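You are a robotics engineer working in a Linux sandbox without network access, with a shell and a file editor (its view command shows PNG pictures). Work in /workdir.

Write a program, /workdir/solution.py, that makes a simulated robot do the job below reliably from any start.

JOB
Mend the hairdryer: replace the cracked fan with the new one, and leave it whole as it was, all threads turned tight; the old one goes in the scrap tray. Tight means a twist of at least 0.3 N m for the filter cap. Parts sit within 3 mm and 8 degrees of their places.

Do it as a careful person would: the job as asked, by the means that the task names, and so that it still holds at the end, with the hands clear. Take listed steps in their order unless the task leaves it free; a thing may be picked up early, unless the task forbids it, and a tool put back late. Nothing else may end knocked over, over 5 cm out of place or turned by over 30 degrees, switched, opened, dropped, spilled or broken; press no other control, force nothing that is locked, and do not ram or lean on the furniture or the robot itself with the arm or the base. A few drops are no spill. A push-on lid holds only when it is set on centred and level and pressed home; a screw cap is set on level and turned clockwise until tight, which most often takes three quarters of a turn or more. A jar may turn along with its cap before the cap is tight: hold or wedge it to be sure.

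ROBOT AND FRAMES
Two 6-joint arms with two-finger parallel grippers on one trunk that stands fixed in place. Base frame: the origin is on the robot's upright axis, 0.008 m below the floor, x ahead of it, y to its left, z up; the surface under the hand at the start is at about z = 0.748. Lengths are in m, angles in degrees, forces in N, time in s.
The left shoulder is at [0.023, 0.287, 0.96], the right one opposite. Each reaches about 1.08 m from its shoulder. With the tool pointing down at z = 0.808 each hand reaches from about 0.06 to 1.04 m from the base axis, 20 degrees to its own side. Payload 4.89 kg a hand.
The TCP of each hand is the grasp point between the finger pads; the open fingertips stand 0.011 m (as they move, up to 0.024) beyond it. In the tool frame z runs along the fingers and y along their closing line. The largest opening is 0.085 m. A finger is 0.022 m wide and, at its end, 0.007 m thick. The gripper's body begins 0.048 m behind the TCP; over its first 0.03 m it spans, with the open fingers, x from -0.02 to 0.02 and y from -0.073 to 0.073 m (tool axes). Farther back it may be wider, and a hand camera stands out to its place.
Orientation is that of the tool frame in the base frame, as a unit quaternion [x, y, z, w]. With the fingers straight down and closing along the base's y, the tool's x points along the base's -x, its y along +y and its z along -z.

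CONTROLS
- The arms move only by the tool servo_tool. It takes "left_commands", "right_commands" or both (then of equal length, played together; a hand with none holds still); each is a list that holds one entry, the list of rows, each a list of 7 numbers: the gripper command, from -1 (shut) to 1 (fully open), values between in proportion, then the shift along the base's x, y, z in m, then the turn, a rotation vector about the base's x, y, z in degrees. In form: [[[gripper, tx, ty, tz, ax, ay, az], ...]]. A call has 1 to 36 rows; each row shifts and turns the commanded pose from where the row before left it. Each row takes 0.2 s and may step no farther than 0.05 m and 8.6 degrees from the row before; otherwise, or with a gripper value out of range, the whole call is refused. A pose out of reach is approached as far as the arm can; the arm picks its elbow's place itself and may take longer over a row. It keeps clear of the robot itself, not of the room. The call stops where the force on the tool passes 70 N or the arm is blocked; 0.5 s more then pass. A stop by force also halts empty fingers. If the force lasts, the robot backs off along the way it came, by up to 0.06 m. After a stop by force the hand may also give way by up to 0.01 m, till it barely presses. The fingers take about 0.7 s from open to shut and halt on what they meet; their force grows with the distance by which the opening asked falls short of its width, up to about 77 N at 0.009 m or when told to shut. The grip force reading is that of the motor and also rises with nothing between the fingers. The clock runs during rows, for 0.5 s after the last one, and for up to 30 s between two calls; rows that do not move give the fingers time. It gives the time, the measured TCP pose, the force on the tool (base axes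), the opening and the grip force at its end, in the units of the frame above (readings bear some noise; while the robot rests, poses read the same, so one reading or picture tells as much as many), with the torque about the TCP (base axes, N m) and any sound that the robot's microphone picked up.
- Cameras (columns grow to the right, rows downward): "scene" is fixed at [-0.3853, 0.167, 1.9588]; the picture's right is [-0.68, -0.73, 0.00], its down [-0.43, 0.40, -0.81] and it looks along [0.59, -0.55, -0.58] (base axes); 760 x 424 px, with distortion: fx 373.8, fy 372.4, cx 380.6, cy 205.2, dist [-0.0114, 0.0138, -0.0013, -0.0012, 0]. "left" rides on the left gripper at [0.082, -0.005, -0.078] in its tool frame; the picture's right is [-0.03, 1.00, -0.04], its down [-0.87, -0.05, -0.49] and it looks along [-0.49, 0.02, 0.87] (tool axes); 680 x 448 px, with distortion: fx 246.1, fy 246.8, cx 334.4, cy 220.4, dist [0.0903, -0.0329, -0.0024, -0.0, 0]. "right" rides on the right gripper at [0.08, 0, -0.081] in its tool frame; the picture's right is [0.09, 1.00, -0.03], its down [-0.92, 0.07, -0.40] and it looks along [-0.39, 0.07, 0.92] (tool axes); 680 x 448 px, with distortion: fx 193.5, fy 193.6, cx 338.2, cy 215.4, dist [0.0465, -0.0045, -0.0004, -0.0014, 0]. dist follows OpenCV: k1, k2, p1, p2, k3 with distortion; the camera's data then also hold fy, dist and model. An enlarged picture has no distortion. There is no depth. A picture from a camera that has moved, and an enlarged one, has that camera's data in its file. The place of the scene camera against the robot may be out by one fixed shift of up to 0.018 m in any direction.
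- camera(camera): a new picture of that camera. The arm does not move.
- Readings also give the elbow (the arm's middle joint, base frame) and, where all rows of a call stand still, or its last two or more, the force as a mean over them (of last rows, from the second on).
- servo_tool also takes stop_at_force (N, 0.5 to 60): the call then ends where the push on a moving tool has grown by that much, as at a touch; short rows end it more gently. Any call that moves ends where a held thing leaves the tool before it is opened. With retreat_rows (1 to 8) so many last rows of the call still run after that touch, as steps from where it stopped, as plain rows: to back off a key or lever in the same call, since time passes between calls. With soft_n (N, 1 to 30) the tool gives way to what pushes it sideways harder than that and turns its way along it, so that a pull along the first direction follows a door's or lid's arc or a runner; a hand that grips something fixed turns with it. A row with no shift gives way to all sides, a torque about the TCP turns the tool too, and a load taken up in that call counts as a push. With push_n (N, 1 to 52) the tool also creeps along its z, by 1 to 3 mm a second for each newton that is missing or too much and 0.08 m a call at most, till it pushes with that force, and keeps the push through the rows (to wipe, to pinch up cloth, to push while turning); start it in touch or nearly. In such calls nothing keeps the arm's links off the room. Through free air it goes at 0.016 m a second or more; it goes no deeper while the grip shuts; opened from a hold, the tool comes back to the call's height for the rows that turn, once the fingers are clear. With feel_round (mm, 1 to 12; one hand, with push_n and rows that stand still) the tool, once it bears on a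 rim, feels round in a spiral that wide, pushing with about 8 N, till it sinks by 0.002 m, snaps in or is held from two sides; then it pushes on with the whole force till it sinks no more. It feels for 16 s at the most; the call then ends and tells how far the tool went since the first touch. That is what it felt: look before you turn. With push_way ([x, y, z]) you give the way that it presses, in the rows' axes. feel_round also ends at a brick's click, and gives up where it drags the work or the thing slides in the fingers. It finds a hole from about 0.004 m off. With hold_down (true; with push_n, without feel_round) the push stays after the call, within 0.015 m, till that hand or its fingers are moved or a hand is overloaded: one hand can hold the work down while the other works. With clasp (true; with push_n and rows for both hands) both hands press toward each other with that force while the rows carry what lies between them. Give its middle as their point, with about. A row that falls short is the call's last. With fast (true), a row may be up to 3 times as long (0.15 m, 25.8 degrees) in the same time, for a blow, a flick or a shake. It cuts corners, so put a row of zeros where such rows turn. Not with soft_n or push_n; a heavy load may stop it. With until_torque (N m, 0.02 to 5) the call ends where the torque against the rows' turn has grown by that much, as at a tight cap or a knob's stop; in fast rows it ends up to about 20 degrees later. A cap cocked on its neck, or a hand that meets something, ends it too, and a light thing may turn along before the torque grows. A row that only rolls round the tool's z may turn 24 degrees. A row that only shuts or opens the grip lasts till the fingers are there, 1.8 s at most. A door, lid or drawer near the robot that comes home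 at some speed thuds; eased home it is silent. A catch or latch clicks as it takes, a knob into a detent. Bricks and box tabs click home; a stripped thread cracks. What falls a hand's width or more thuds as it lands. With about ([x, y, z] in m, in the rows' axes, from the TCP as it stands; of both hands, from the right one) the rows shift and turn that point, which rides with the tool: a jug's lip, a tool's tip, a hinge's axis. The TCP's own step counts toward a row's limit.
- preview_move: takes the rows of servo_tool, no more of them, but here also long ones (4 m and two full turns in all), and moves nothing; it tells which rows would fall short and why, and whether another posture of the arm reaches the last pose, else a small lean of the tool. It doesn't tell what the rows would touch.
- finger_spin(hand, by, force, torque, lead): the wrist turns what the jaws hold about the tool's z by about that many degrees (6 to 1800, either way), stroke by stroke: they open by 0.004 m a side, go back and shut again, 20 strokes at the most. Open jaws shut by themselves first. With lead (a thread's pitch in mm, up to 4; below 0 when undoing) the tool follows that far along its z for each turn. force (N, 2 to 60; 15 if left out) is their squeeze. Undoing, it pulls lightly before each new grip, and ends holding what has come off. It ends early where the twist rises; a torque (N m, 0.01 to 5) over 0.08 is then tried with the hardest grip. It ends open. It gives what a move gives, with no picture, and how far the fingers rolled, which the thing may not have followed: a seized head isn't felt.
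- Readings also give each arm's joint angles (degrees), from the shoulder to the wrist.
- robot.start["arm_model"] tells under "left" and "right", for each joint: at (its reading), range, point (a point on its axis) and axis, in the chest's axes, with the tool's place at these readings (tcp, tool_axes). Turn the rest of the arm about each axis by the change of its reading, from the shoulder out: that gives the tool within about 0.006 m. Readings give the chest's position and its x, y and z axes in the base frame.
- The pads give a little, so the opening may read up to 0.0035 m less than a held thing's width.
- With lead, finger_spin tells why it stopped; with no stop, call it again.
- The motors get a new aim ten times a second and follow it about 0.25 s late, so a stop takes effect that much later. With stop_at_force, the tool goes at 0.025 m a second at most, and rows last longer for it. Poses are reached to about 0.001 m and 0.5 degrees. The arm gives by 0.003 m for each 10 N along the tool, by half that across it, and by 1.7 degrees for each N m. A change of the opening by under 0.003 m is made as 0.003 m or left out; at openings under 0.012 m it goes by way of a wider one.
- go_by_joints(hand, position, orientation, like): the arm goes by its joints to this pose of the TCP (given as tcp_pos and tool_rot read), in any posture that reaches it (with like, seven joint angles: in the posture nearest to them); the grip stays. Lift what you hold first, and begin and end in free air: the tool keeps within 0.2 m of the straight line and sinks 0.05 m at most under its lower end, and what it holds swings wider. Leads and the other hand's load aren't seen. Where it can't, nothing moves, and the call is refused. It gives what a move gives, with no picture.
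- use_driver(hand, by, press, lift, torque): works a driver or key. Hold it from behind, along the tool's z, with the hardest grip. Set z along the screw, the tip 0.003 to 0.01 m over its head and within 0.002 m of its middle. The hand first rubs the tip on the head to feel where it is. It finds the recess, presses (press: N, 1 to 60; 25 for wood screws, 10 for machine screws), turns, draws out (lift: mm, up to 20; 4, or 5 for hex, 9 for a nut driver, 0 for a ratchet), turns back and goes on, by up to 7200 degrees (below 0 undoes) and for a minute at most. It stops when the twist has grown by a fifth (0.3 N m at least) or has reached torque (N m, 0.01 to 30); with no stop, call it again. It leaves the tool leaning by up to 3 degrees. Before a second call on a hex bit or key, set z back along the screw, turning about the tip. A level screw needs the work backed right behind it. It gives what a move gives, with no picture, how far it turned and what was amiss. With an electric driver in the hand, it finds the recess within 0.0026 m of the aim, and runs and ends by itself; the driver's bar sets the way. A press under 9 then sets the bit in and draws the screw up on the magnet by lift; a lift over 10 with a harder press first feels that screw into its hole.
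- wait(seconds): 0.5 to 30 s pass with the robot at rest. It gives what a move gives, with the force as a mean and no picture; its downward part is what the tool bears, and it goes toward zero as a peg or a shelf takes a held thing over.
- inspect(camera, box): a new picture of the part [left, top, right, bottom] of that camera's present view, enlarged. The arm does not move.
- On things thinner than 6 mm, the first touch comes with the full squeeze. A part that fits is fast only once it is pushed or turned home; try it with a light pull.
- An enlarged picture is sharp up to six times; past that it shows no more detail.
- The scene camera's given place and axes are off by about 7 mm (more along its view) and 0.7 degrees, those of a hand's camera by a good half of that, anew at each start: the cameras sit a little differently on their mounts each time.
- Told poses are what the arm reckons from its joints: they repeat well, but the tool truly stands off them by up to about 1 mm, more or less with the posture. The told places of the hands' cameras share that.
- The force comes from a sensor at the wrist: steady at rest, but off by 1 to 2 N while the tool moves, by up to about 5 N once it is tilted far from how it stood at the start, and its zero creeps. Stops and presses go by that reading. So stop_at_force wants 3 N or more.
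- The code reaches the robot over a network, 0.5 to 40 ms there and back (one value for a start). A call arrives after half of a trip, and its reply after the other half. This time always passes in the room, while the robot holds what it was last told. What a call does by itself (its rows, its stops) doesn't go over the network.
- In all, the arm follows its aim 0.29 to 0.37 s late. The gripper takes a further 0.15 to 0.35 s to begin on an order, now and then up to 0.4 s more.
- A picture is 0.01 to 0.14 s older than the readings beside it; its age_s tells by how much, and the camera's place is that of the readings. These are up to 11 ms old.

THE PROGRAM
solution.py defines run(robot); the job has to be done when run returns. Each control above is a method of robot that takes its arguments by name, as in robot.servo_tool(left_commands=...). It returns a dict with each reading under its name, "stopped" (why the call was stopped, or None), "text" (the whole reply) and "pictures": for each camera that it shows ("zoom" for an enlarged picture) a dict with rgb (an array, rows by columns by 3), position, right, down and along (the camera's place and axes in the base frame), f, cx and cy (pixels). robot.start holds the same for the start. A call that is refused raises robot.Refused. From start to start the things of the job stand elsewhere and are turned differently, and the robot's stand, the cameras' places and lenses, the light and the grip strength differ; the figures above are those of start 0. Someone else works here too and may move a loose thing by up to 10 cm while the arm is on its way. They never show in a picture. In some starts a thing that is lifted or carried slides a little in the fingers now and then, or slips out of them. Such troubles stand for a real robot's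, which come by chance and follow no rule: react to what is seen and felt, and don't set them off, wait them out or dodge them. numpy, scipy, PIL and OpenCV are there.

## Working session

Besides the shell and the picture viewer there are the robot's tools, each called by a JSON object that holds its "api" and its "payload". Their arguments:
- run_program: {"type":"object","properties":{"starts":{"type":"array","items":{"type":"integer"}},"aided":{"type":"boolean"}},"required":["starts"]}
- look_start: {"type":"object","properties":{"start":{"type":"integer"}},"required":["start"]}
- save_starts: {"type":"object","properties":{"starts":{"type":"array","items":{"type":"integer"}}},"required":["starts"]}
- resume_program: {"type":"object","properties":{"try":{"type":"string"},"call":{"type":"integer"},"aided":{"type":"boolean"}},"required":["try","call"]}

Start 0 reads:
time_s: 0.0
left_tcp_pos: [0.5399, 0.1488, 1.1595]
left_tool_rot: [0.002, 1.0, 0.0, -0.001]
left_contact_force: [0.0, -0.2, -0.1]
left_torque: [0.02, -0.02, 0.0]
left_grip_width: 0.0853
left_grasp_force: 0.1
left_joint angles: [15.4, 5.9, 0.0, 81.4, 87.2, 90.0, 15.2]
left_elbow: [0.0999, 0.402, 1.3829]
right_tcp_pos: [0.6048, -0.3023, 1.1502]
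right_tool_rot: [0.0, 1.0, 0.0, 0.0]
right_contact_force: [-0.1, 0.1, -0.1]
right_torque: [-0.01, -0.01, 0.0]
right_grip_width: 0.0853
right_grasp_force: 0.0
right_joint angles: [-1.7, 6.6, 0.0, 81.9, 88.6, 90.0, -1.8]
right_elbow: [0.1091, -0.4141, 1.382]
chest position: [0.0, 0.0001, 0.9599]
chest axes: [[1.0, 0.0, 0.0], [0.0, 1.0, 0.0], [0.0, 0.0, 1.0]]
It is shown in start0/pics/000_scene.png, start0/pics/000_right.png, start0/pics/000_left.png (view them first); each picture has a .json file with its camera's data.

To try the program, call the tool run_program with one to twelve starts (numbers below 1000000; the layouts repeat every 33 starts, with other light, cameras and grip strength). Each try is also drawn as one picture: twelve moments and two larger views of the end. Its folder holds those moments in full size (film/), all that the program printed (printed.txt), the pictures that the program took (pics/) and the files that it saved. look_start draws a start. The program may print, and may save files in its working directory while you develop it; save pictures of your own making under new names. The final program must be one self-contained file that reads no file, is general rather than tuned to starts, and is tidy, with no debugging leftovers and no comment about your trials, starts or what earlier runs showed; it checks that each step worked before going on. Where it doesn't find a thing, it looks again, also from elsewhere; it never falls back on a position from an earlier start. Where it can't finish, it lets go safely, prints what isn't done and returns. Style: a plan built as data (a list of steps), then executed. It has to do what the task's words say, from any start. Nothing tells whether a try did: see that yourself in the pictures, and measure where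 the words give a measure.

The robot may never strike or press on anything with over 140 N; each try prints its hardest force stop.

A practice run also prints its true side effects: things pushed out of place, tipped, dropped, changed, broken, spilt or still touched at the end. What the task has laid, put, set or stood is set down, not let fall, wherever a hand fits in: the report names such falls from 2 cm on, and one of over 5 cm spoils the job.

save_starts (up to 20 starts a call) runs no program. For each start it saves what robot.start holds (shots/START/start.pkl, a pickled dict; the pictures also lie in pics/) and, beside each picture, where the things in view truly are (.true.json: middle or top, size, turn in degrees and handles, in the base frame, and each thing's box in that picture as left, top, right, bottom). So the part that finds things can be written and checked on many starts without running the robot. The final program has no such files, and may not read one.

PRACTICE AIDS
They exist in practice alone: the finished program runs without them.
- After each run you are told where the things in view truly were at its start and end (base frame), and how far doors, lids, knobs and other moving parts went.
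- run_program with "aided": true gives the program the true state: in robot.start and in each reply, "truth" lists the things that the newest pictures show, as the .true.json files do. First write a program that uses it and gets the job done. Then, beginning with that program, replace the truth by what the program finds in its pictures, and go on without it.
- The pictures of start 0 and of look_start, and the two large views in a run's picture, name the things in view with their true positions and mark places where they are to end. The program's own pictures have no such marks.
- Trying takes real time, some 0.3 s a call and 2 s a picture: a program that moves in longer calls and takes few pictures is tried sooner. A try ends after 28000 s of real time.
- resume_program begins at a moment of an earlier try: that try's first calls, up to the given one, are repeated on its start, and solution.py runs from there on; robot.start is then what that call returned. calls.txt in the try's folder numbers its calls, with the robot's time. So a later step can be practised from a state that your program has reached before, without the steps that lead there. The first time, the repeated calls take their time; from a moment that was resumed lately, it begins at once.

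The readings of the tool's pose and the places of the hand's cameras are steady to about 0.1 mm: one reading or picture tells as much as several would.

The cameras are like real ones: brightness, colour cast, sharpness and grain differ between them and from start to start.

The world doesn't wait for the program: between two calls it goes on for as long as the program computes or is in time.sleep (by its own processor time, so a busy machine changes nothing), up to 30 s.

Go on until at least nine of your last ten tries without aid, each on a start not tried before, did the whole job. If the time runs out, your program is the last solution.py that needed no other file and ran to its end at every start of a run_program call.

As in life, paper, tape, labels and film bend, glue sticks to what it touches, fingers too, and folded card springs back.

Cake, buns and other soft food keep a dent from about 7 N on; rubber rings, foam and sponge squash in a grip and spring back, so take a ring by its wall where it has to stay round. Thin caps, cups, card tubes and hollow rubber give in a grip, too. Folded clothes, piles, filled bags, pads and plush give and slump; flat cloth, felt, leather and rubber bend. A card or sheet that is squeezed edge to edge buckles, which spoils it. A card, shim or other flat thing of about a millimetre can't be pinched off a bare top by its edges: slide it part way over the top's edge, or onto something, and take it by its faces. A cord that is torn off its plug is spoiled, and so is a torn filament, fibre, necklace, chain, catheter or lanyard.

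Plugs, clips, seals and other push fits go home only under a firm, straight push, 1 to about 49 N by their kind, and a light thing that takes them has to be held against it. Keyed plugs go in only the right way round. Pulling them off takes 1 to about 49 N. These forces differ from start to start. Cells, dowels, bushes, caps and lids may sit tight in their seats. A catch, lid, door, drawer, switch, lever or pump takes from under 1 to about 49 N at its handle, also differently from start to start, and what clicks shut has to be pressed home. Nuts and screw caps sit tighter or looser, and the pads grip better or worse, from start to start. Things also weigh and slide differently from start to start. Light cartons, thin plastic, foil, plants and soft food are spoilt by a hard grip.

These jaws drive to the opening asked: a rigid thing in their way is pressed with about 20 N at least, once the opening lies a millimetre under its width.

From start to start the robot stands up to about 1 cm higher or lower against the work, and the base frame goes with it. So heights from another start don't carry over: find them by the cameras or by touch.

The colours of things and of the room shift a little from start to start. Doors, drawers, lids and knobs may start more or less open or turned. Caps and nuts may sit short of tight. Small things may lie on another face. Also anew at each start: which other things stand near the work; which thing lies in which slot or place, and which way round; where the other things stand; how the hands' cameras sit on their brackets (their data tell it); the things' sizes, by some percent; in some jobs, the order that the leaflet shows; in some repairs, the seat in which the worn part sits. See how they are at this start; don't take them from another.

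```bash
cd /workdir; ls -laR . | head -50; cat start0/pics/*.json; nproc; free -g
```

```text
.:
total 16
drwxr-xr-x  4 agent agent 4096 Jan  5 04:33 .
drwxr-xr-x 22 root  root  4096 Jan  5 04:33 ..
drwxr-xr-x  2 agent agent 4096 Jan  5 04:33 pics
drwxr-xr-x  3 agent agent 4096 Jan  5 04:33 start0

./pics:
total 8
drwxr-xr-x 2 agent agent 4096 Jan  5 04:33 .
drwxr-xr-x 4 agent agent 4096 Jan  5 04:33 ..

./start0:
total 12
drwxr-xr-x 3 agent agent 4096 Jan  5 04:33 .
drwxr-xr-x 4 agent agent 4096 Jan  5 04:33 ..
drwxr-xr-x 2 agent agent 4096 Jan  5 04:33 pics

./start0/pics:
total 1308
drwxr-xr-x 2 agent agent   4096 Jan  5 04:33 .
drwxr-xr-x 3 agent agent   4096 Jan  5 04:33 ..
-rw-r--r-- 1 agent agent    274 Jan  1  1970 000_left.json
-rw-r--r-- 1 agent agent 354086 Jan  1  1970 000_left.png
-rw-r--r-- 1 agent agent    279 Jan  1  1970 000_right.json
-rw-r--r-- 1 agent agent 426714 Jan  1  1970 000_right.png
-rw-r--r-- 1 agent agent    279 Jan  1  1970 000_scene.json
-rw-r--r-- 1 agent agent 528699 Jan  1  1970 000_scene.png
{"position": [0.4579, 0.1432, 1.2374], "right": [0.0363, 0.9987, 0.0366], "down": [0.8691, -0.0496, 0.4922], "along": [0.4933, 0.014, -0.8698], "f": 246.1, "cx": 334.4, "cy": 220.4, "fy": 246.8, "dist": [0.0903, -0.0329, -0.0024, -0.0, 0], "model": "radial", "age_s": 0.041}{"position": [0.5257, -0.3027, 1.2315], "right": [-0.0853, 0.9958, 0.0331], "down": [0.9162, 0.0654, 0.3955], "along": [0.3917, 0.0641, -0.9179], "f": 193.5, "cx": 338.2, "cy": 215.4, "fy": 193.6, "dist": [0.0465, -0.0045, -0.0004, -0.0014, 0], "model": "radial", "age_s": 0.043}{"position": [-0.3853, 0.167, 1.9588], "right": [-0.6819, -0.7315, 0.0], "down": [-0.4276, 0.3986, -0.8114], "along": [0.5935, -0.5532, -0.5846], "f": 373.8, "cx": 380.6, "cy": 205.2, "fy": 372.4, "dist":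 [-0.0114, 0.0138, -0.0013, -0.0012, 0], "model": "radial", "age_s": 0.068}2
               total        used        free      shared  buff/cache   available
Mem:               3           0           3           0           0           3
Swap:              0           0           0
```

View /workdir/start0/pics/000_scene.png

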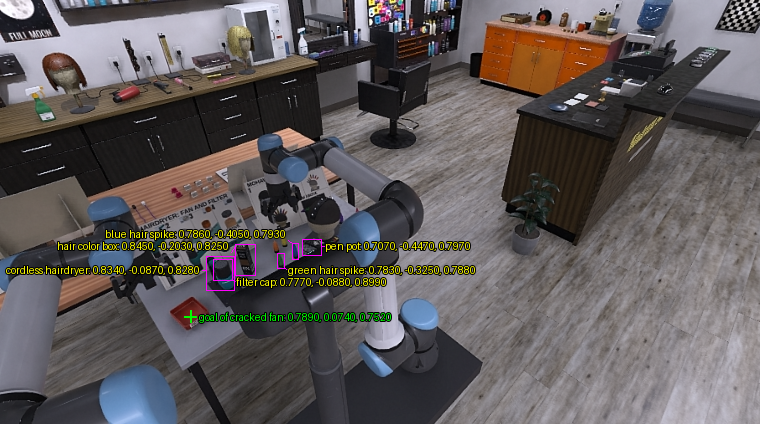

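View /workdir/start0/pics/000_right.png

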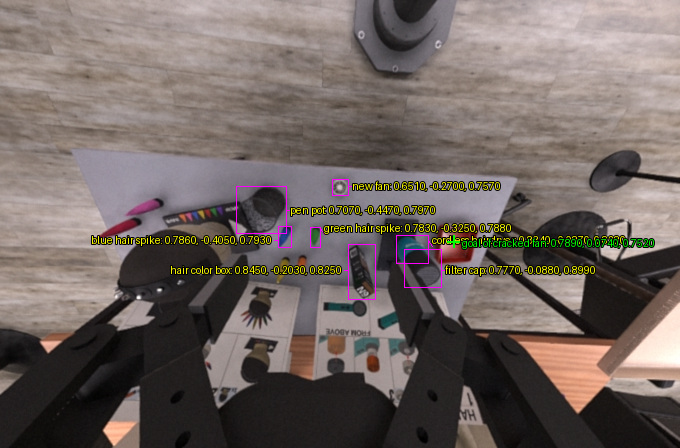

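View /workdir/start0/pics/000_left.png

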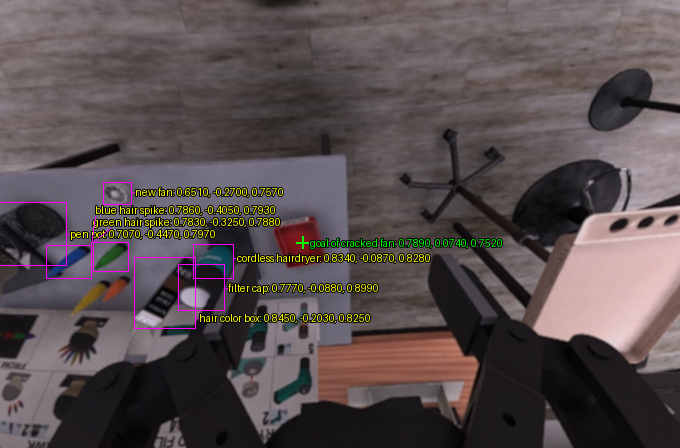

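{"api": "save_starts", "payload": {"starts": [0,1,2,3,4,5,6,7,8,9,10,11,12,13,14,15,16,17,18,19]}}

```text
shots/0: start.pkl, pics/000_scene.true.json, pics/000_right.true.json, pics/000_left.true.json
shots/1: start.pkl, pics/000_scene.true.json, pics/000_right.true.json, pics/000_left.true.json
shots/2: start.pkl, pics/000_scene.true.json, pics/000_right.true.json, pics/000_left.true.json
shots/3: start.pkl, pics/000_scene.true.json, pics/000_right.true.json, pics/000_left.true.json
shots/4: start.pkl, pics/000_scene.true.json, pics/000_right.true.json, pics/000_left.true.json
shots/5: start.pkl, pics/000_scene.true.json, pics/000_right.true.json, pics/000_left.true.json
shots/6: start.pkl, pics/000_scene.true.json, pics/000_right.true.json, pics/000_left.true.json
shots/7: start.pkl, pics/000_scene.true.json, pics/000_right.true.json, pics/000_left.true.json
shots/8: start.pkl, pics/000_scene.true.json, pics/000_right.true.json, pics/000_left.true.json
shots/9: start.pkl, pics/000_scene.true.json, pics/000_right.true.json, pics/000_left.true.json
shots/10: start.pkl, pics/000_scene.true.json, pics/000_right.true.json, pics/000_left.true.json
shots/11: start.pkl, pics/000_scene.true.json, pics/000_right.true.json, pics/000_left.true.json
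shots/12: start.pkl, pics/000_scene.true.json, pics/000_right.true.json, pics/000_left.true.json
shots/13: start.pkl, pics/000_scene.true.json, pics/000_right.true.json, pics/000_left.true.json
shots/14: start.pkl, pics/000_scene.true.json, pics/000_right.true.json, pics/000_left.true.json
shots/15: start.pkl, pics/000_scene.true.json, pics/000_right.true.json, pics/000_left.true.json
shots/16: start.pkl, pics/000_scene.true.json, pics/000_right.true.json, pics/000_left.true.json
shots/17: start.pkl, pics/000_scene.true.json, pics/000_right.true.json, pics/000_left.true.json
shots/18: start.pkl, pics/000_scene.true.json, pics/000_right.true.json, pics/000_left.true.json
shots/19: start.pkl, pics/000_scene.true.json, pics/000_right.true.json, pics/000_left.true.json
```

```bash
cd /workdir; ls shots/0/pics; for f in shots/0/pics/*.true.json; do echo $f; cat $f; echo; done; python3 -c "
import pickle
d=pickle.load(open('shots/0/start.pkl','rb'))
for k,v in d.items():
    if k!='pictures': print(k,':',v)
for k,v in d['pictures'].items():
    print(k,{a:b for a,b in v.items() if a!='rgb'})
"; python3 -c "import cv2,scipy,numpy;print(cv2.__version__,scipy.__version__,numpy.__version__)"; pip list 2>/dev/null
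```

```text
000_left.json
000_left.png
000_left.true.json
000_right.json
000_right.png
000_right.true.json
000_scene.json
000_scene.png
000_scene.true.json
shots/0/pics/000_left.true.json
{"time_s": 0.0, "things": [{"name": "new fan", "centre": [0.651, -0.27, 0.757], "size": [0.038, 0.038, 0.019], "yaw": 85.0, "tilt": 0, "foot_top_z": [0.748, 0.767], "box": [103, 182, 131, 204]}, {"name": "filter cap", "centre": [0.777, -0.088, 0.899], "size": [0.055, 0.055, 0.054], "yaw": -89.0, "tilt": 0, "foot_top_z": [0.872, 0.926], "box": [178, 264, 224, 310]}, {"name": "scrap tray inside", "top": [0.789, 0.074, 0.752], "size": [0.091, 0.112], "yaw": -81.0}, {"name": "pen pot", "centre": [0.707, -0.447, 0.797], "size": [0.08, 0.08, 0.098], "yaw": -142.0, "tilt": 0, "foot_top_z": [0.748, 0.846], "box": [-33, 202, 66, 265]}, {"name": "green hair spike", "centre": [0.783, -0.325, 0.788], "size": [0.023, 0.023, 0.08], "yaw": -146.0, "tilt": 0, "foot_top_z": [0.748, 0.828], "box": [93, 242, 128, 271]}, {"name": "hair color box", "centre": [0.845, -0.203, 0.825], "size": [0.04, 0.032, 0.155], "yaw": -139.0, "tilt": 0, "foot_top_z": [0.748, 0.903], "box": [134, 257, 195, 328]}, {"name": "blue hair spike", "centre": [0.786, -0.405, 0.793], "size": [0.023, 0.023, 0.09], "yaw": -98.0, "tilt": 0, "foot_top_z": [0.748, 0.837], "box": [46, 245, 91, 278]}, {"name": "cordless hairdryer", "centre": [0.834, -0.087, 0.828], "size": [0.062, 0.177, 0.138], "yaw": -89.0, "tilt": 0, "foot_top_z": [0.759, 0.897], "box": [193, 244, 233, 278]}]}
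shots/0/pics/000_right.true.json
{"time_s": 0.0, "things": [{"name": "new fan", "centre": [0.651, -0.27, 0.757], "size": [0.038, 0.038, 0.019], "yaw": 85.0, "tilt": 0, "foot_top_z": [0.748, 0.767], "box": [332, 179, 348, 195]}, {"name": "filter cap", "centre": [0.777, -0.088, 0.899], "size": [0.055, 0.055, 0.054], "yaw": -89.0, "tilt": 0, "foot_top_z": [0.872, 0.926], "box": [404, 249, 441, 287]}, {"name": "scrap tray inside", "top": [0.789, 0.074, 0.752], "size": [0.091, 0.112], "yaw": -81.0}, {"name": "pen pot", "centre": [0.707, -0.447, 0.797], "size": [0.08, 0.08, 0.098], "yaw": -142.0, "tilt": 0, "foot_top_z": [0.748, 0.846], "box": [236, 186, 286, 233]}, {"name": "green hair spike", "centre": [0.783, -0.325, 0.788], "size": [0.023, 0.023, 0.08], "yaw": -146.0, "tilt": 0, "foot_top_z": [0.748, 0.828], "box": [310, 227, 320, 247]}, {"name": "hair color box", "centre": [0.845, -0.203, 0.825], "size": [0.04, 0.032, 0.155], "yaw": -139.0, "tilt": 0, "foot_top_z": [0.748, 0.903], "box": [348, 244, 375, 299]}, {"name": "blue hair spike", "centre": [0.786, -0.405, 0.793], "size": [0.023, 0.023, 0.09], "yaw": -98.0, "tilt": 0, "foot_top_z": [0.748, 0.837], "box": [278, 226, 291, 247]}, {"name": "cordless hairdryer", "centre": [0.834, -0.087, 0.828], "size": [0.062, 0.177, 0.138], "yaw": -89.0, "tilt": 0, "foot_top_z": [0.759, 0.897], "box": [396, 235, 428, 263]}]}
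shots/0/pics/000_scene.true.json
{"time_s": 0.0, "things": [{"name": "new fan", "centre": [0.651, -0.27, 0.757], "size": [0.038, 0.038, 0.019], "yaw": 85.0, "tilt": 0, "foot_top_z": [0.748, 0.767]}, {"name": "filter cap", "centre": [0.777, -0.088, 0.899], "size": [0.055, 0.055, 0.054], "yaw": -89.0, "tilt": 0, "foot_top_z": [0.872, 0.926], "box": [213, 259, 232, 280]}, {"name": "scrap tray inside", "top": [0.789, 0.074, 0.752], "size": [0.091, 0.112], "yaw": -81.0}, {"name": "pen pot", "centre": [0.707, -0.447, 0.797], "size": [0.08, 0.08, 0.098], "yaw": -142.0, "tilt": 0, "foot_top_z": [0.748, 0.846], "box": [302, 239, 321, 255]}, {"name": "green hair spike", "centre": [0.783, -0.325, 0.788], "size": [0.023, 0.023, 0.08], "yaw": -146.0, "tilt": 0, "foot_top_z": [0.748, 0.828], "box": [277, 253, 284, 268]}, {"name": "hair color box", "centre": [0.845, -0.203, 0.825], "size": [0.04, 0.032, 0.155], "yaw": -139.0, "tilt": 0, "foot_top_z": [0.748, 0.903], "box": [235, 244, 255, 275]}, {"name": "blue hair spike", "centre": [0.786, -0.405, 0.793], "size": [0.023, 0.023, 0.09], "yaw": -98.0, "tilt": 0, "foot_top_z": [0.748, 0.837], "box": [292, 243, 298, 259]}, {"name": "cordless hairdryer", "centre": [0.834, -0.087, 0.828], "size": [0.062, 0.177, 0.138], "yaw": -89.0, "tilt": 0, "foot_top_z": [0.759, 0.897], "box": [206, 256, 234, 290]}]}
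stopped : None
text : time_s: 0.0
left_tcp_pos: [0.5399, 0.1488, 1.1595]
left_tool_rot: [0.002, 1.0, 0.0, -0.001]
left_contact_force: [0.0, -0.2, -0.1]
left_torque: [0.02, -0.02, 0.0]
left_grip_width: 0.0853
left_grasp_force: 0.1
left_joint angles: [15.4, 5.9, 0.0, 81.4, 87.2, 90.0, 15.2]
left_elbow: [0.0999, 0.402, 1.3829]
right_tcp_pos: [0.6048, -0.3023, 1.1502]
right_tool_rot: [0.0, 1.0, 0.0, 0.0]
right_contact_force: [-0.1, 0.1, -0.1]
right_torque: [-0.01, -0.01, 0.0]
right_grip_width: 0.0853
right_grasp_force: 0.0
right_joint angles: [-1.7, 6.6, 0.0, 81.9, 88.6, 90.0, -1.8]
right_elbow: [0.1091, -0.4141, 1.382]
chest position: [0.0, 0.0001, 0.9599]
chest axes: [[1.0, 0.0, 0.0], [0.0, 1.0, 0.0], [0.0, 0.0, 1.0]]
time_s : 0.0
left_tcp_pos : [0.5399, 0.1488, 1.1595]
left_tool_rot : [0.002, 1.0, 0.0, -0.001]
left_contact_force : [0.0, -0.2, -0.1]
left_torque : [0.02, -0.02, 0.0]
left_grip_width : 0.0853
left_grasp_force : 0.1
left_joint angles : [15.4, 5.9, 0.0, 81.4, 87.2, 90.0, 15.2]
left_elbow : [0.0999, 0.402, 1.3829]
right_tcp_pos : [0.6048, -0.3023, 1.1502]
right_tool_rot : [0.0, 1.0, 0.0, 0.0]
right_contact_force : [-0.1, 0.1, -0.1]
right_torque : [-0.01, -0.01, 0.0]
right_grip_width : 0.0853
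right_grasp_force : 0.0
right_joint angles : [-1.7, 6.6, 0.0, 81.9, 88.6, 90.0, -1.8]
right_elbow : [0.1091, -0.4141, 1.382]
chest position : [0.0, 0.0001, 0.9599]
chest axes : [[1.0, 0.0, 0.0], [0.0, 1.0, 0.0], [0.0, 0.0, 1.0]]
arm_model : {'left': {'at': [15.41, 5.88, 0.01, 81.36, 87.16, 89.97, 15.23], 'range': [[-170.0, 170.0], [-95.0, 112.0], [0.0, 0.0], [2.0, 164.0], [-66.0, 273.0], [-170.0, 170.0], [-175.0, 175.0]], 'point': [[0.06, 0.42, 0.0], [0.0233, 0.287, 0.0], [0.0233, 0.287, 0.0], [0.1001, 0.4017, 0.4228], [0.4776, 0.2977, 0.4417], [0.4438, 0.1752, 0.4417], [0.5401, 0.1487, 0.3415]], 'axis': [[0.0, 0.0, -1.0], [0.2656, 0.9641, 0.0], [0.0, 0.0, 0.0], [0.2656, 0.9641, 0.0], [-0.2656, -0.9641, 0.0], [0.9641, -0.2656, -0.0013], [0.0014, 0.0001, 1.0]], 'slides': [False, False, False, False, False, False, False], 'tcp': [0.5399, 0.1487, 0.1995], 'tool_axes': [[-1.0, 0.0031, 0.0014], [0.0031, 1.0, -0.0001], [-0.0014, -0.0001, -1.0]]}, 'right': {'at': [-1.72, 6.64, 0.0, 81.89, 88.56, 90.0, -1.77], 'range': [[-170.0, 170.0], [-95.0, 112.0], [0.0, 0.0], [2.0, 164.0], [-66.0, 273.0], [-170.0, 170.0], [-175.0, 175.0]], 'point': [[0.06, -0.42, 0.0], [0.0642, -0.2821, 0.0], [0.0642, -0.2821, 0.0], [0.1094, -0.4145, 0.4221], [0.5011, -0.4263, 0.4322], [0.5049, -0.2993, 0.4322], [0.6049, -0.3023, 0.3322]], 'axis': [[0.0, 0.0, 1.0], [0.0301, 0.9995, 0.0], [0.0, 0.0, 0.0], [0.0301, 0.9995, 0.0], [-0.0301, -0.9995, 0.0], [-0.9995, 0.0301, -0.0004], [0.0004, 0.0, -1.0]], 'slides': [False, False, False, False, False, False, False], 'tcp': [0.6049, -0.3023, 0.1902], 'tool_axes': [[-1.0, -0.0008, -0.0004], [-0.0008, 1.0, 0.0], [0.0004, 0.0, -1.0]]}}
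scene {'position': array([-0.3853,  0.167 ,  1.9588]), 'right': array([-0.6819, -0.7315,  0.    ]), 'down': array([-0.4276,  0.3986, -0.8114]), 'along': array([ 0.5935, -0.5532, -0.5846]), 'f': 373.8, 'cx': 380.6, 'cy': 205.2, 'fy': 372.4, 'dist': array([-0.0114,  0.0138, -0.0013, -0.0012,  0.    ]), 'model': 'radial', 'age_s': 0.068}
right {'position': array([ 0.5257, -0.3027,  1.2315]), 'right': array([-0.0853,  0.9958,  0.0331]), 'down': array([0.9162, 0.0654, 0.3955]), 'along': array([ 0.3917,  0.0641, -0.9179]), 'f': 193.5, 'cx': 338.2, 'cy': 215.4, 'fy': 193.6, 'dist': array([ 0.0465, -0.0045, -0.0004, -0.0014,  0.    ]), 'model': 'radial', 'age_s': 0.043}
left {'position': array([0.4579, 0.1432, 1.2374]), 'right': array([0.0363, 0.9987, 0.0366]), 'down': array([ 0.8691, -0.0496,  0.4922]), 'along': array([ 0.4933,  0.014 , -0.8698]), 'f': 246.1, 'cx': 334.4, 'cy': 220.4, 'fy': 246.8, 'dist': array([ 0.0903, -0.0329, -0.0024, -0.    ,  0.    ]), 'model': 'radial', 'age_s': 0.041}
4.12.0 1.16.1 2.3.5
```

```bash
cd /workdir; mkdir -p tmp; python3 -c "
import pickle,numpy as np,cv2
for cam in ['scene','left','right']:
  for b in range(0,18,6):
    ims=[pickle.load(open(f'shots/{i}/start.pkl','rb'))['pictures'][cam]['rgb'] for i in range(b,b+6)]
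    print([i.shape for i in ims])
    ims=[cv2.resize(i,(760,448)) for i in ims]
    m=np.vstack([np.hstack(ims[i:i+2]) for i in range(0,6,2)])
    cv2.imwrite(f'tmp/m_{cam}_{b}.png',m[:,:,::-1])
"
```

```text
[(424, 760, 3), (424, 760, 3), (424, 760, 3), (424, 760, 3), (424, 760, 3), (424, 760, 3)]
[(424, 760, 3), (424, 760, 3), (424, 760, 3), (424, 760, 3), (424, 760, 3), (424, 760, 3)]
[(424, 760, 3), (424, 760, 3), (424, 760, 3), (424, 760, 3), (424, 760, 3), (424, 760, 3)]
[(448, 680, 3), (448, 680, 3), (448, 680, 3), (448, 680, 3), (448, 680, 3), (448, 680, 3)]
[(448, 680, 3), (448, 680, 3), (448, 680, 3), (448, 680, 3), (448, 680, 3), (448, 680, 3)]
[(448, 680, 3), (448, 680, 3), (448, 680, 3), (448, 680, 3), (448, 680, 3), (448, 680, 3)]
[(448, 680, 3), (448, 680, 3), (448, 680, 3), (448, 680, 3), (448, 680, 3), (448, 680, 3)]
[(448, 680, 3), (448, 680, 3), (448, 680, 3), (448, 680, 3), (448, 680, 3), (448, 680, 3)]
[(448, 680, 3), (448, 680, 3), (448, 680, 3), (448, 680, 3), (448, 680, 3), (448, 680, 3)]
```

View /workdir/tmp/m_scene_0.png

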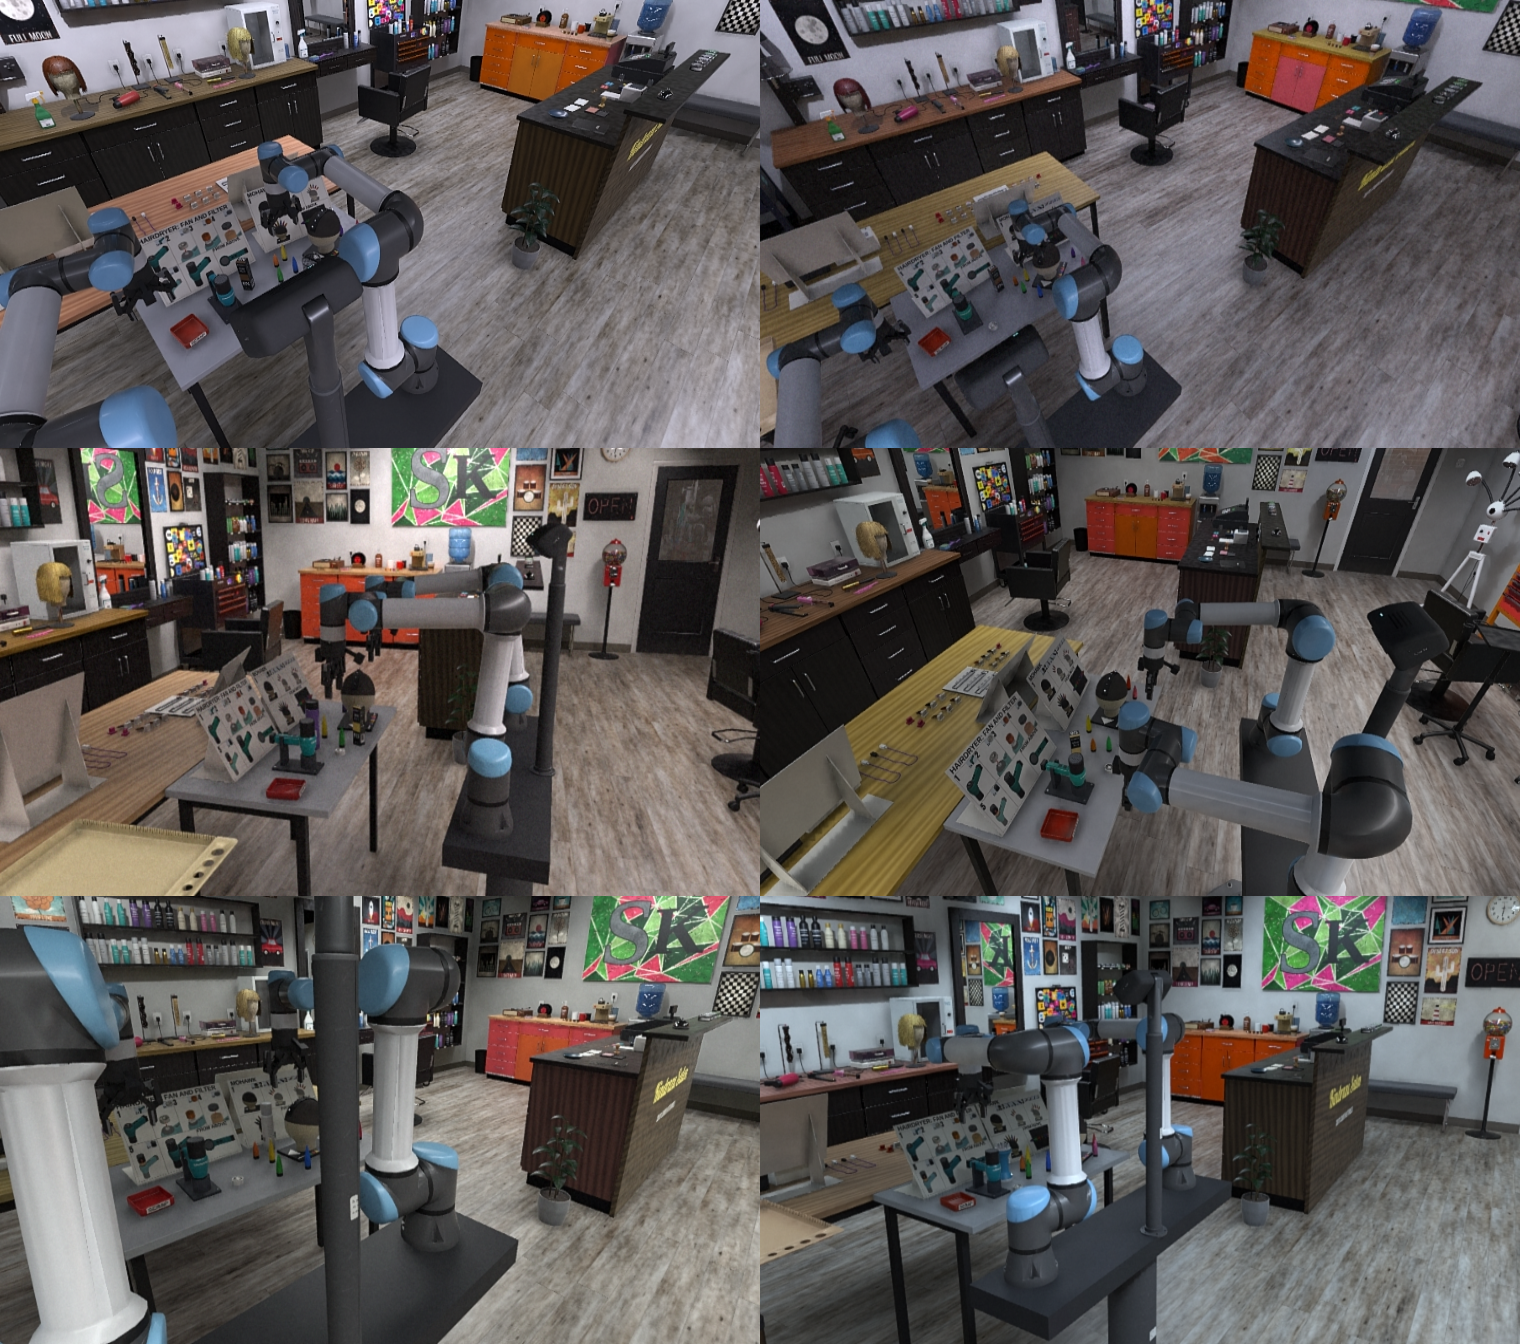

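View /workdir/tmp/m_right_0.png

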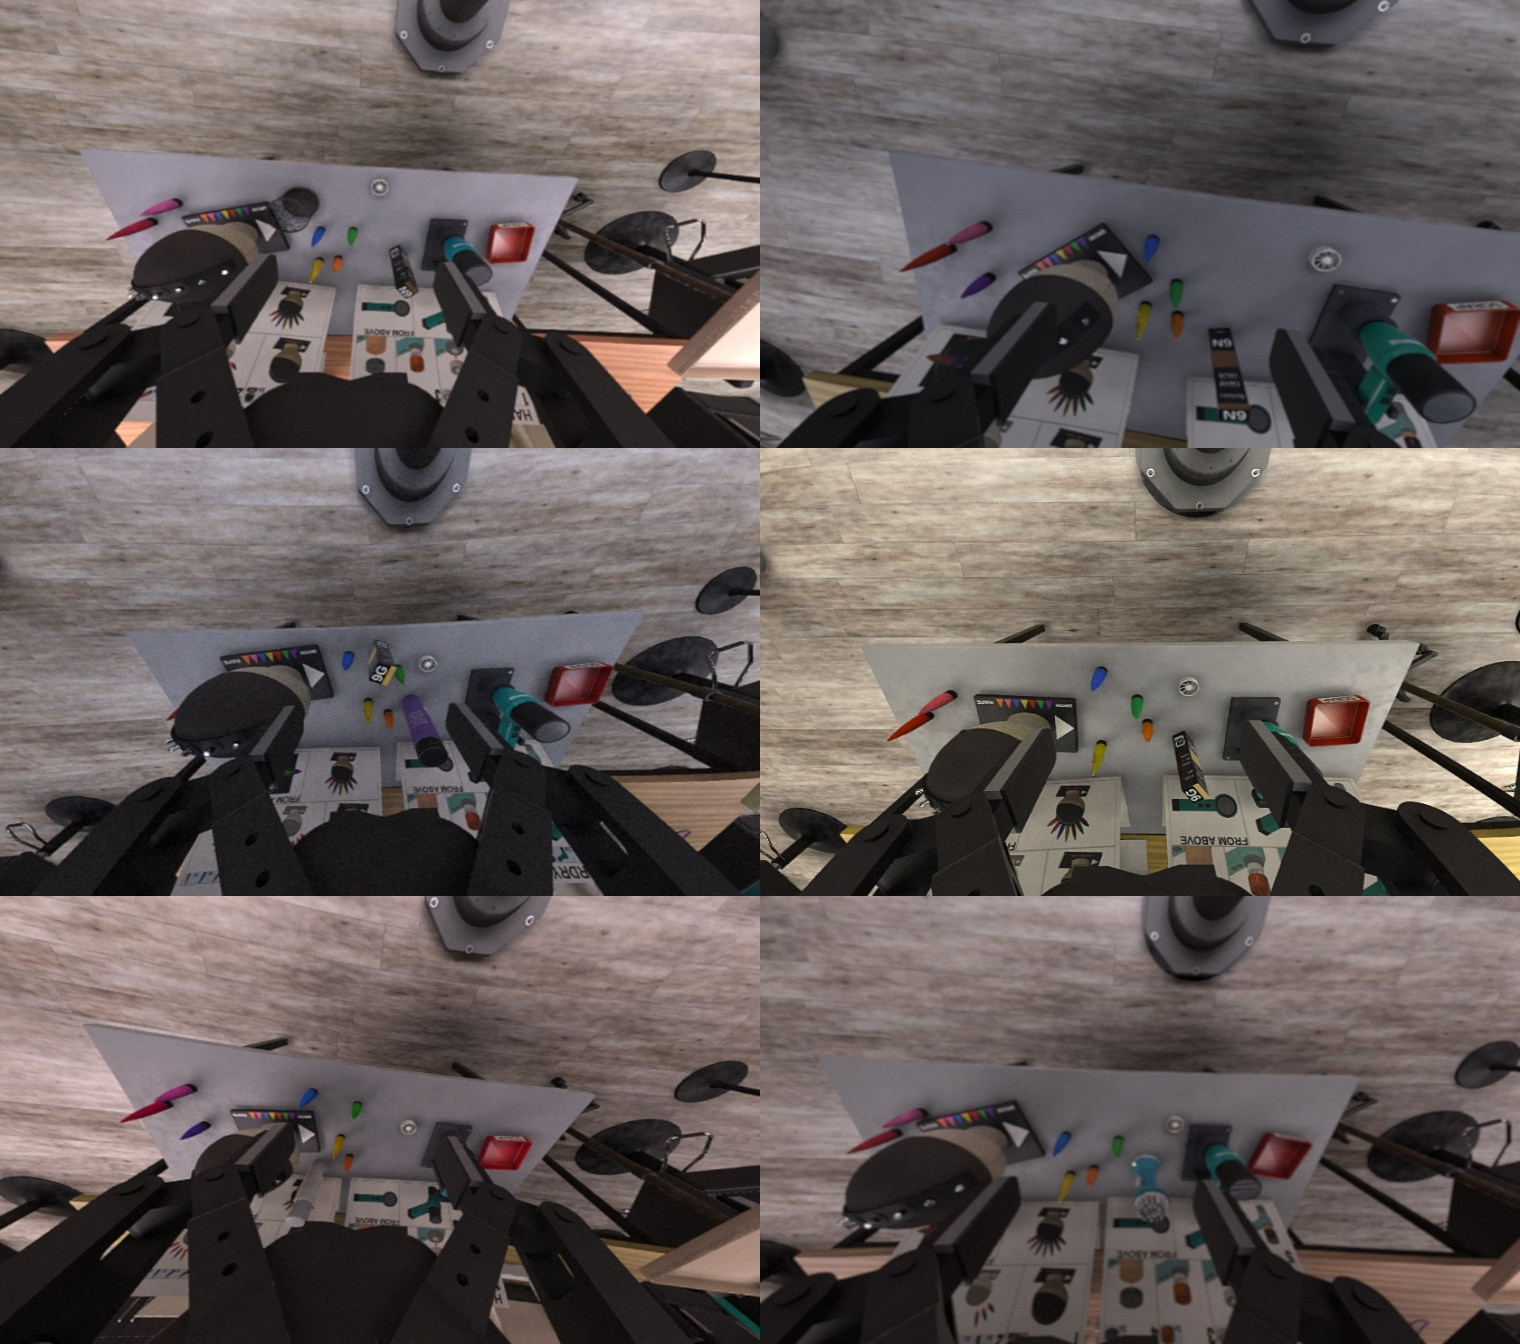

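{"api": "save_starts", "payload": {"starts": [20,21,22,23,24,25,26,27,28,29,30,31,32]}}

```text
shots/20: start.pkl, pics/000_scene.true.json, pics/000_right.true.json, pics/000_left.true.json
shots/21: start.pkl, pics/000_scene.true.json, pics/000_right.true.json, pics/000_left.true.json
shots/22: start.pkl, pics/000_scene.true.json, pics/000_right.true.json, pics/000_left.true.json
shots/23: start.pkl, pics/000_scene.true.json, pics/000_right.true.json, pics/000_left.true.json
shots/24: start.pkl, pics/000_scene.true.json, pics/000_right.true.json, pics/000_left.true.json
shots/25: start.pkl, pics/000_scene.true.json, pics/000_right.true.json, pics/000_left.true.json
shots/26: start.pkl, pics/000_scene.true.json, pics/000_right.true.json, pics/000_left.true.json
shots/27: start.pkl, pics/000_scene.true.json, pics/000_right.true.json, pics/000_left.true.json
shots/28: start.pkl, pics/000_scene.true.json, pics/000_right.true.json, pics/000_left.true.json
shots/29: start.pkl, pics/000_scene.true.json, pics/000_right.true.json, pics/000_left.true.json
shots/30: start.pkl, pics/000_scene.true.json, pics/000_right.true.json, pics/000_left.true.json
shots/31: start.pkl, pics/000_scene.true.json, pics/000_right.true.json, pics/000_left.true.json
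shots/32: start.pkl, pics/000_scene.true.json, pics/000_right.true.json, pics/000_left.true.json
```

```bash
cd /workdir; cat > tmp/tab.py <<'E'
import json,pickle,numpy as np
from scipy.spatial.transform import Rotation as R
names=set()
for i in range(33):
    th={}
    for c in ['scene','left','right']:
        for t in json.load(open(f'shots/{i}/pics/000_{c}.true.json'))['things']: th[t['name']]=t
    d=pickle.load(open(f'shots/{i}/start.pkl','rb'))
    s=f'{i:2d} '
    for n in ['filter cap','new fan','scrap tray inside','cordless hairdryer']:
        t=th.get(n)
        if t is None: s+=n+' NONE | ';continue
        if n=='cordless hairdryer': s+=f"{t['yaw']:.0f} {t['size']}"
        else: s+=f"{t.get('centre',t.get('top'))} {t['size'][1:] if n!='scrap tray inside' else t['size']} {t['yaw']:.0f} {t.get('tilt','')}| "
    print(s.replace(', ',',').replace('0.','.'))
    names|=set(th)
print(names)
E
python3 tmp/tab.py; cat > tmp/tab2.py <<'E'
import json,pickle,numpy as np
from scipy.spatial.transform import Rotation as R
np.set_printoptions(precision=3,suppress=True,linewidth=200)
for i in range(33):
    d=pickle.load(open(f'shots/{i}/start.pkl','rb'))
    s=f'{i:2d}'
    for h in ['left','right']:
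        p=d['pictures'][h]; Rm=R.from_quat(d[h+'_tool_rot']).as_matrix()
        s+=f" {np.array(d[h+'_tcp_pos']).round(2)} {(Rm.T@(p['position']-d[h+'_tcp_pos'])*1000).round().astype(int)} {(Rm.T@p['along']).round(2)} f{p['f']:.0f} |"
    print(s.replace('0.','.'))
E
python3 tmp/tab2.py
```

```text
 0 [.777,-.088,.899] [.055,.054] -89 0| [.651,-.27,.757] [.038,.019] 85 0| [.789,.074,.752] [.091,.112] -81 | -89 [.062,.177,.138]
 1 [.819,-.051,.902] [.055,.055] -94 0| [.719,-.124,.758] [.039,.019] -26 0| [.83,.111,.753] [.096,.106] -77 | cordless hairdryer NONE | 
 2 [.749,.113,.899] [.056,.055] -88 0| [.682,-.048,.754] [.039,.019] 137 0| [.748,.307,.748] [.097,.108] -82 | -88 [.063,.181,.141]
 3 [.792,-.026,.888] [.056,.056] -93 0| [.706,-.16,.742] [.04,.019] -152 0| [.807,.133,.737] [.095,.111] -86 | -93 [.064,.183,.142]
 4 [.781,-.133,.898] [.055,.054] -93 0| [.754,-.247,.756] [.038,.019] -53 0| [.817,.017,.751] [.098,.108] -86 | -93 [.062,.177,.138]
 5 [.737,-.082,.882] [.055,.054] -90 0| [.687,-.166,.739] [.039,.019] 54 0| [.768,.082,.734] [.092,.111] -99 | -90 [.062,.178,.138]
 6 [.835,.147,.897] [.058,.058] -85 0| [.75,-.015,.746] [.041,.02] 81 0| [.858,.32,.74] [.099,.113] -71 | cordless hairdryer NONE | 
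 7 [.779,-.114,.888] [.054,.054] -94 0| [.735,-.188,.748] [.038,.019] 1 0| [.817,.042,.742] [.092,.11] -84 | -94 [.061,.175,.136]
 8 [.749,-.171,.898] [.056,.056] -96 0| [.678,-.068,.752] [.04,.019] -30 0| [.807,-.021,.746] [.096,.109] -100 | -96 [.064,.182,.142]
 9 [.781,.003,.887] [.054,.054] -87 0| [.726,.116,.747] [.038,.019] -177 0| [.832,-.118,.741] [.092,.11] -116 | -87 [.062,.176,.137]
10 [.792,.046,.899] [.054,.053] -87 0| [.924,-.071,.759] [.038,.019] -176 0| [.788,.203,.753] [.095,.105] -98 | -87 [.061,.175,.136]
11 [.812,-.007,.883] [.055,.054] -95 0| [.723,-.141,.741] [.038,.019] 63 0| [.858,.186,.735] [.093,.109] -103 | cordless hairdryer NONE | 
12 [.817,-.013,.906] [.057,.056] -85 0| [.698,-.062,.759] [.04,.02] -40 0| [.842,.165,.753] [.096,.111] -87 | cordless hairdryer NONE | 
13 [.773,-.014,.907] [.058,.057] -88 0| [.845,-.148,.757] [.041,.02] -11 0| [.772,.18,.751] [.097,.113] -87 | -88 [.065,.187,.146]
14 [.742,.107,.885] [.055,.054] -85 0| [.685,-.023,.743] [.039,.019] -175 0| [.764,.293,.737] [.096,.106] -87 | -85 [.062,.178,.138]
15 [.847,-.195,.9] [.056,.055] -97 0| [.904,-.287,.756] [.039,.019] 133 0| [.875,-.006,.75] [.096,.107] -92 | -97 [.063,.18,.14]
16 [.759,-.034,.882] [.055,.054] -93 0| [.626,-.05,.74] [.038,.019] -34 0| [.808,.126,.735] [.095,.106] -74 | -93 [.062,.177,.138]
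17 [.837,-.168,.891] [.056,.056] -96 0| [.85,-.256,.745] [.04,.019] 161 0| [.856,.018,.739] [.097,.111] -82 | cordless hairdryer NONE | 
18 [.783,.078,.896] [.055,.055] -90 0| [.727,-.095,.753] [.039,.019] -53 0| [.781,.26,.748] [.095,.109] -71 | -90 [.062,.179,.139]
19 [.83,-.044,.896] [.056,.055] -94 0| [.738,-.153,.751] [.039,.019] -122 0| [.878,.121,.746] [.094,.112] -99 | cordless hairdryer NONE | 
20 [.79,-.155,.897] [.054,.053] -94 0| [.813,-.321,.757] [.038,.018] -156 0| [.835,-.008,.752] [.095,.108] -85 | -94 [.061,.175,.136]
21 [.814,-.002,.889] [.056,.056] -84 0| [.77,-.22,.744] [.039,.019] 147 0| [.814,.15,.738] [.094,.108] -93 | cordless hairdryer NONE | 
22 [.757,.075,.885] [.056,.055] -86 0| [.653,-.142,.74] [.039,.019] -180 0| [.774,.267,.735] [.096,.11] -103 | -86 [.063,.181,.141]
23 [.837,.172,.898] [.054,.053] -83 0| [.739,.171,.758] [.038,.019] 164 0| [.833,.323,.752] [.097,.11] -79 | cordless hairdryer NONE | 
24 [.81,-.045,.889] [.056,.055] -93 0| [.908,-.183,.745] [.039,.019] 148 0| [.861,.13,.739] [.098,.106] -87 | -93 [.063,.18,.14]
25 [.818,.075,.907] [.058,.057] -86 0| [.962,-.044,.758] [.04,.02] -123 0| [.823,.232,.752] [.092,.11] -83 | -86 [.065,.187,.145]
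26 [.78,.007,.895] [.057,.056] -91 0| [.873,-.074,.748] [.04,.019] -143 0| [.795,.189,.743] [.092,.107] -102 | cordless hairdryer NONE | 
27 [.804,-.155,.894] [.056,.056] -95 0| [.704,-.176,.748] [.04,.019] -5 0| [.824,.023,.742] [.092,.107] -114 | -95 [.064,.183,.142]
28 [.809,-.002,.91] [.058,.058] -88 0| [.946,-.127,.759] [.041,.02] 96 0| [.818,.178,.753] [.092,.107] -94 | cordless hairdryer NONE | 
29 [.768,-.122,.891] [.056,.055] -94 0| [.741,-.034,.746] [.039,.019] -96 0| [.819,.034,.74] [.098,.107] -111 | cordless hairdryer NONE | 
30 [.805,.105,.888] [.056,.056] -87 0| [.854,.177,.743] [.039,.019] 30 0| [.801,.298,.737] [.098,.107] -89 | cordless hairdryer NONE | 
31 [.814,.025,.895] [.056,.055] -86 0| [.808,-.078,.749] [.039,.019] 173 0| [.829,.18,.744] [.095,.111] -94 | cordless hairdryer NONE | 
32 [.814,.037,.906] [.058,.058] -87 0| [.815,-.078,.755] [.041,.02] 1 0| [.847,.197,.749] [.093,.111] -71 | cordless hairdryer NONE | 
{'disinfectant jar', 'brush cup', 'cordless hairdryer', 'orange hair spike', 'scrap tray', 'filter cap', 'green hair spike', 'display head', 'neck duster', 'dry shampoo can', 'silver shampoo bottle', 'new fan', 'pen pot', 'yellow hair spike', 'scrap tray inside', 'hair color box', 'blue hair spike', 'hair spray can', 'scalp massager'}
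 0 [.54 .15 1.16] [ 82  -6 -78] [-.49  .02  .87] f246 | [ .6  -.3   1.15] [ 79   0 -81] [-.39  .06  .92] f194 |
 1 [.55 .22 1.13] [ 82   0 -78] [-.39 -.01  .92] f185 | [ .61 -.36  1.1 ] [ 79   4 -80] [-.36 -.07  .93] f256 |
 2 [.53 .4  1.14] [ 80   4 -81] [-.44  .04  .9 ] f236 | [ .58 -.18  1.1 ] [ 78  -4 -80] [-.41  .05  .91] f176 |
 3 [.53 .19 1.07] [ 78   2 -81] [-.37 -.01  .93] f245 | [ .55 -.24  1.11] [ 74   1 -78] [-.37 -.04  .93] f225 |
 4 [.55 .09 1.08] [ 77   1 -82] [-.37 -.01  .93] f236 | [ .55 -.35  1.11] [ 75   4 -82] [-.5   .04  .86] f178 |
 5 [.53 .18 1.12] [ 78   3 -81] [-.47  .05  .88] f219 | [ .56 -.29  1.12] [ 82   4 -81] [-.39  .03  .92] f198 |
 6 [.6  .37 1.13] [ 79  -5 -82] [-.43 -.03  .9 ] f186 | [ .54 -.15  1.16] [ 79  -6 -83] [-.36  .03  .93] f239 |
 7 [.55 .1  1.11] [ 81   0 -84] [-.39  .01  .92] f212 | [ .56 -.37  1.09] [ 82  -6 -79] [-.37 -.07  .93] f278 |
 8 [.55 .08 1.1 ] [ 76  -1 -81] [-.37 -.07  .93] f218 | [ .48 -.29  1.13] [ 82  -2 -85] [-.38 -.    .93] f226 |
 9 [.53 .18 1.1 ] [ 78   0 -79] [-.49  .06  .87] f186 | [ .52 -.22  1.14] [ 75  -6 -79] [-.44 -.04  .9 ] f250 |
10 [.51 .24 1.16] [ 78   4 -84] [-.45 -.02  .89] f210 | [ .54 -.15  1.11] [ 76  -4 -80] [-.36 -.05  .93] f194 |
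11 [.57 .27 1.15] [ 81  -3 -80] [-.41  .06  .91] f249 | [ .51 -.24  1.12] [ 83  -3 -83] [-.45 -.05  .89] f198 |
12 [.53 .18 1.11] [ 84   4 -79] [-.46 -.02  .89] f218 | [ .55 -.24  1.17] [ 75   2 -78] [-.37  .01  .93] f199 |
13 [.6  .22 1.09] [ 84   5 -78] [-.49 -.    .87] f251 | [ .5  -.25  1.13] [ 80   2 -84] [-.45 -.04  .89] f232 |
14 [.5  .26 1.17] [ 82   3 -84] [-.5  -.01  .87] f204 | [ .54 -.14  1.11] [ 83   5 -78] [-.41 -.07  .91] f228 |
15 [.55 .13 1.11] [ 80  -6 -80] [-.4  -.01  .92] f198 | [ .61 -.34  1.15] [ 81   3 -79] [-.44  .02  .9 ] f243 |
16 [.55 .26 1.12] [ 83  -5 -83] [-.36  .06  .93] f246 | [ .53 -.19  1.08] [ 77   0 -83] [-.46  .03  .89] f182 |
17 [.54 .15 1.14] [ 83   5 -78] [-.49  .05  .87] f202 | [ .59 -.39  1.13] [ 85   0 -84] [-.37  .06  .93] f164 |
18 [.46 .31 1.17] [ 80   1 -79] [-.5  -.03  .87] f171 | [ .61 -.15  1.08] [ 81  -1 -83] [-.44  .05  .9 ] f229 |
19 [.52 .22 1.13] [ 82  -2 -82] [-.35  .03  .94] f261 | [ .68 -.4   1.09] [ 81  -3 -83] [-.47  .05  .88] f169 |
20 [.47 .05 1.12] [ 84   0 -81] [-.44  .05  .89] f230 | [ .64 -.42  1.1 ] [ 82  -4 -79] [-.38  .05  .92] f219 |
21 [.53 .19 1.09] [ 76  -1 -81] [-.4   .07  .91] f175 | [ .57 -.25  1.13] [ 77  -3 -83] [-.37  .04  .93] f247 |
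22 [.53 .3  1.15] [ 82  -3 -80] [-.35 -.05  .93] f182 | [ .55 -.12  1.09] [ 75  -6 -81] [-.46  .07  .89] f243 |
23 [.45 .33 1.17] [ 76   3 -78] [-.44  .01  .9 ] f183 | [ .56 -.06  1.08] [ 80   6 -78] [-.46 -.03  .89] f211 |
24 [.51 .24 1.11] [ 81   4 -78] [-.44 -.06  .9 ] f211 | [ .6  -.24  1.07] [ 77  -1 -84] [-.4   .03  .91] f237 |
25 [.64 .3  1.13] [ 77   1 -82] [-.35  .05  .93] f236 | [ .54 -.17  1.16] [ 80  -4 -82] [-.39  .02  .92] f213 |
26 [.53 .18 1.17] [ 76   0 -80] [-.39  .    .92] f180 | [ .51 -.24  1.1 ] [ 78   2 -78] [-.5   .06  .86] f198 |
27 [.6  .19 1.12] [ 80   0 -79] [-.37  .05  .93] f190 | [ .61 -.31  1.13] [ 82  -4 -80] [-.48 -.02  .88] f270 |
28 [.58 .32 1.12] [ 77   5 -78] [-.47 -.05  .88] f226 | [ .54 -.27  1.17] [ 83   2 -83] [-.41 -.01  .91] f219 |
29 [.54 .16 1.08] [ 81   1 -79] [-.39  .02  .92] f235 | [ .46 -.32  1.15] [ 74  -3 -79] [-.5   .02  .87] f222 |
30 [.62 .34 1.15] [ 81  -2 -78] [-.36 -.03  .93] f190 | [ .53 -.18  1.13] [ 80   4 -82] [-.45  .07  .89] f167 |
31 [.5  .26 1.15] [ 85   3 -83] [-.41  .03  .91] f210 | [ .51 -.24  1.1 ] [ 80  -6 -81] [-.39  .07  .92] f231 |
32 [.51 .24 1.19] [ 79  -3 -79] [-.5   .    .86] f191 | [ .56 -.26  1.16] [ 82  -3 -80] [-.45  .03  .89] f204 |
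```

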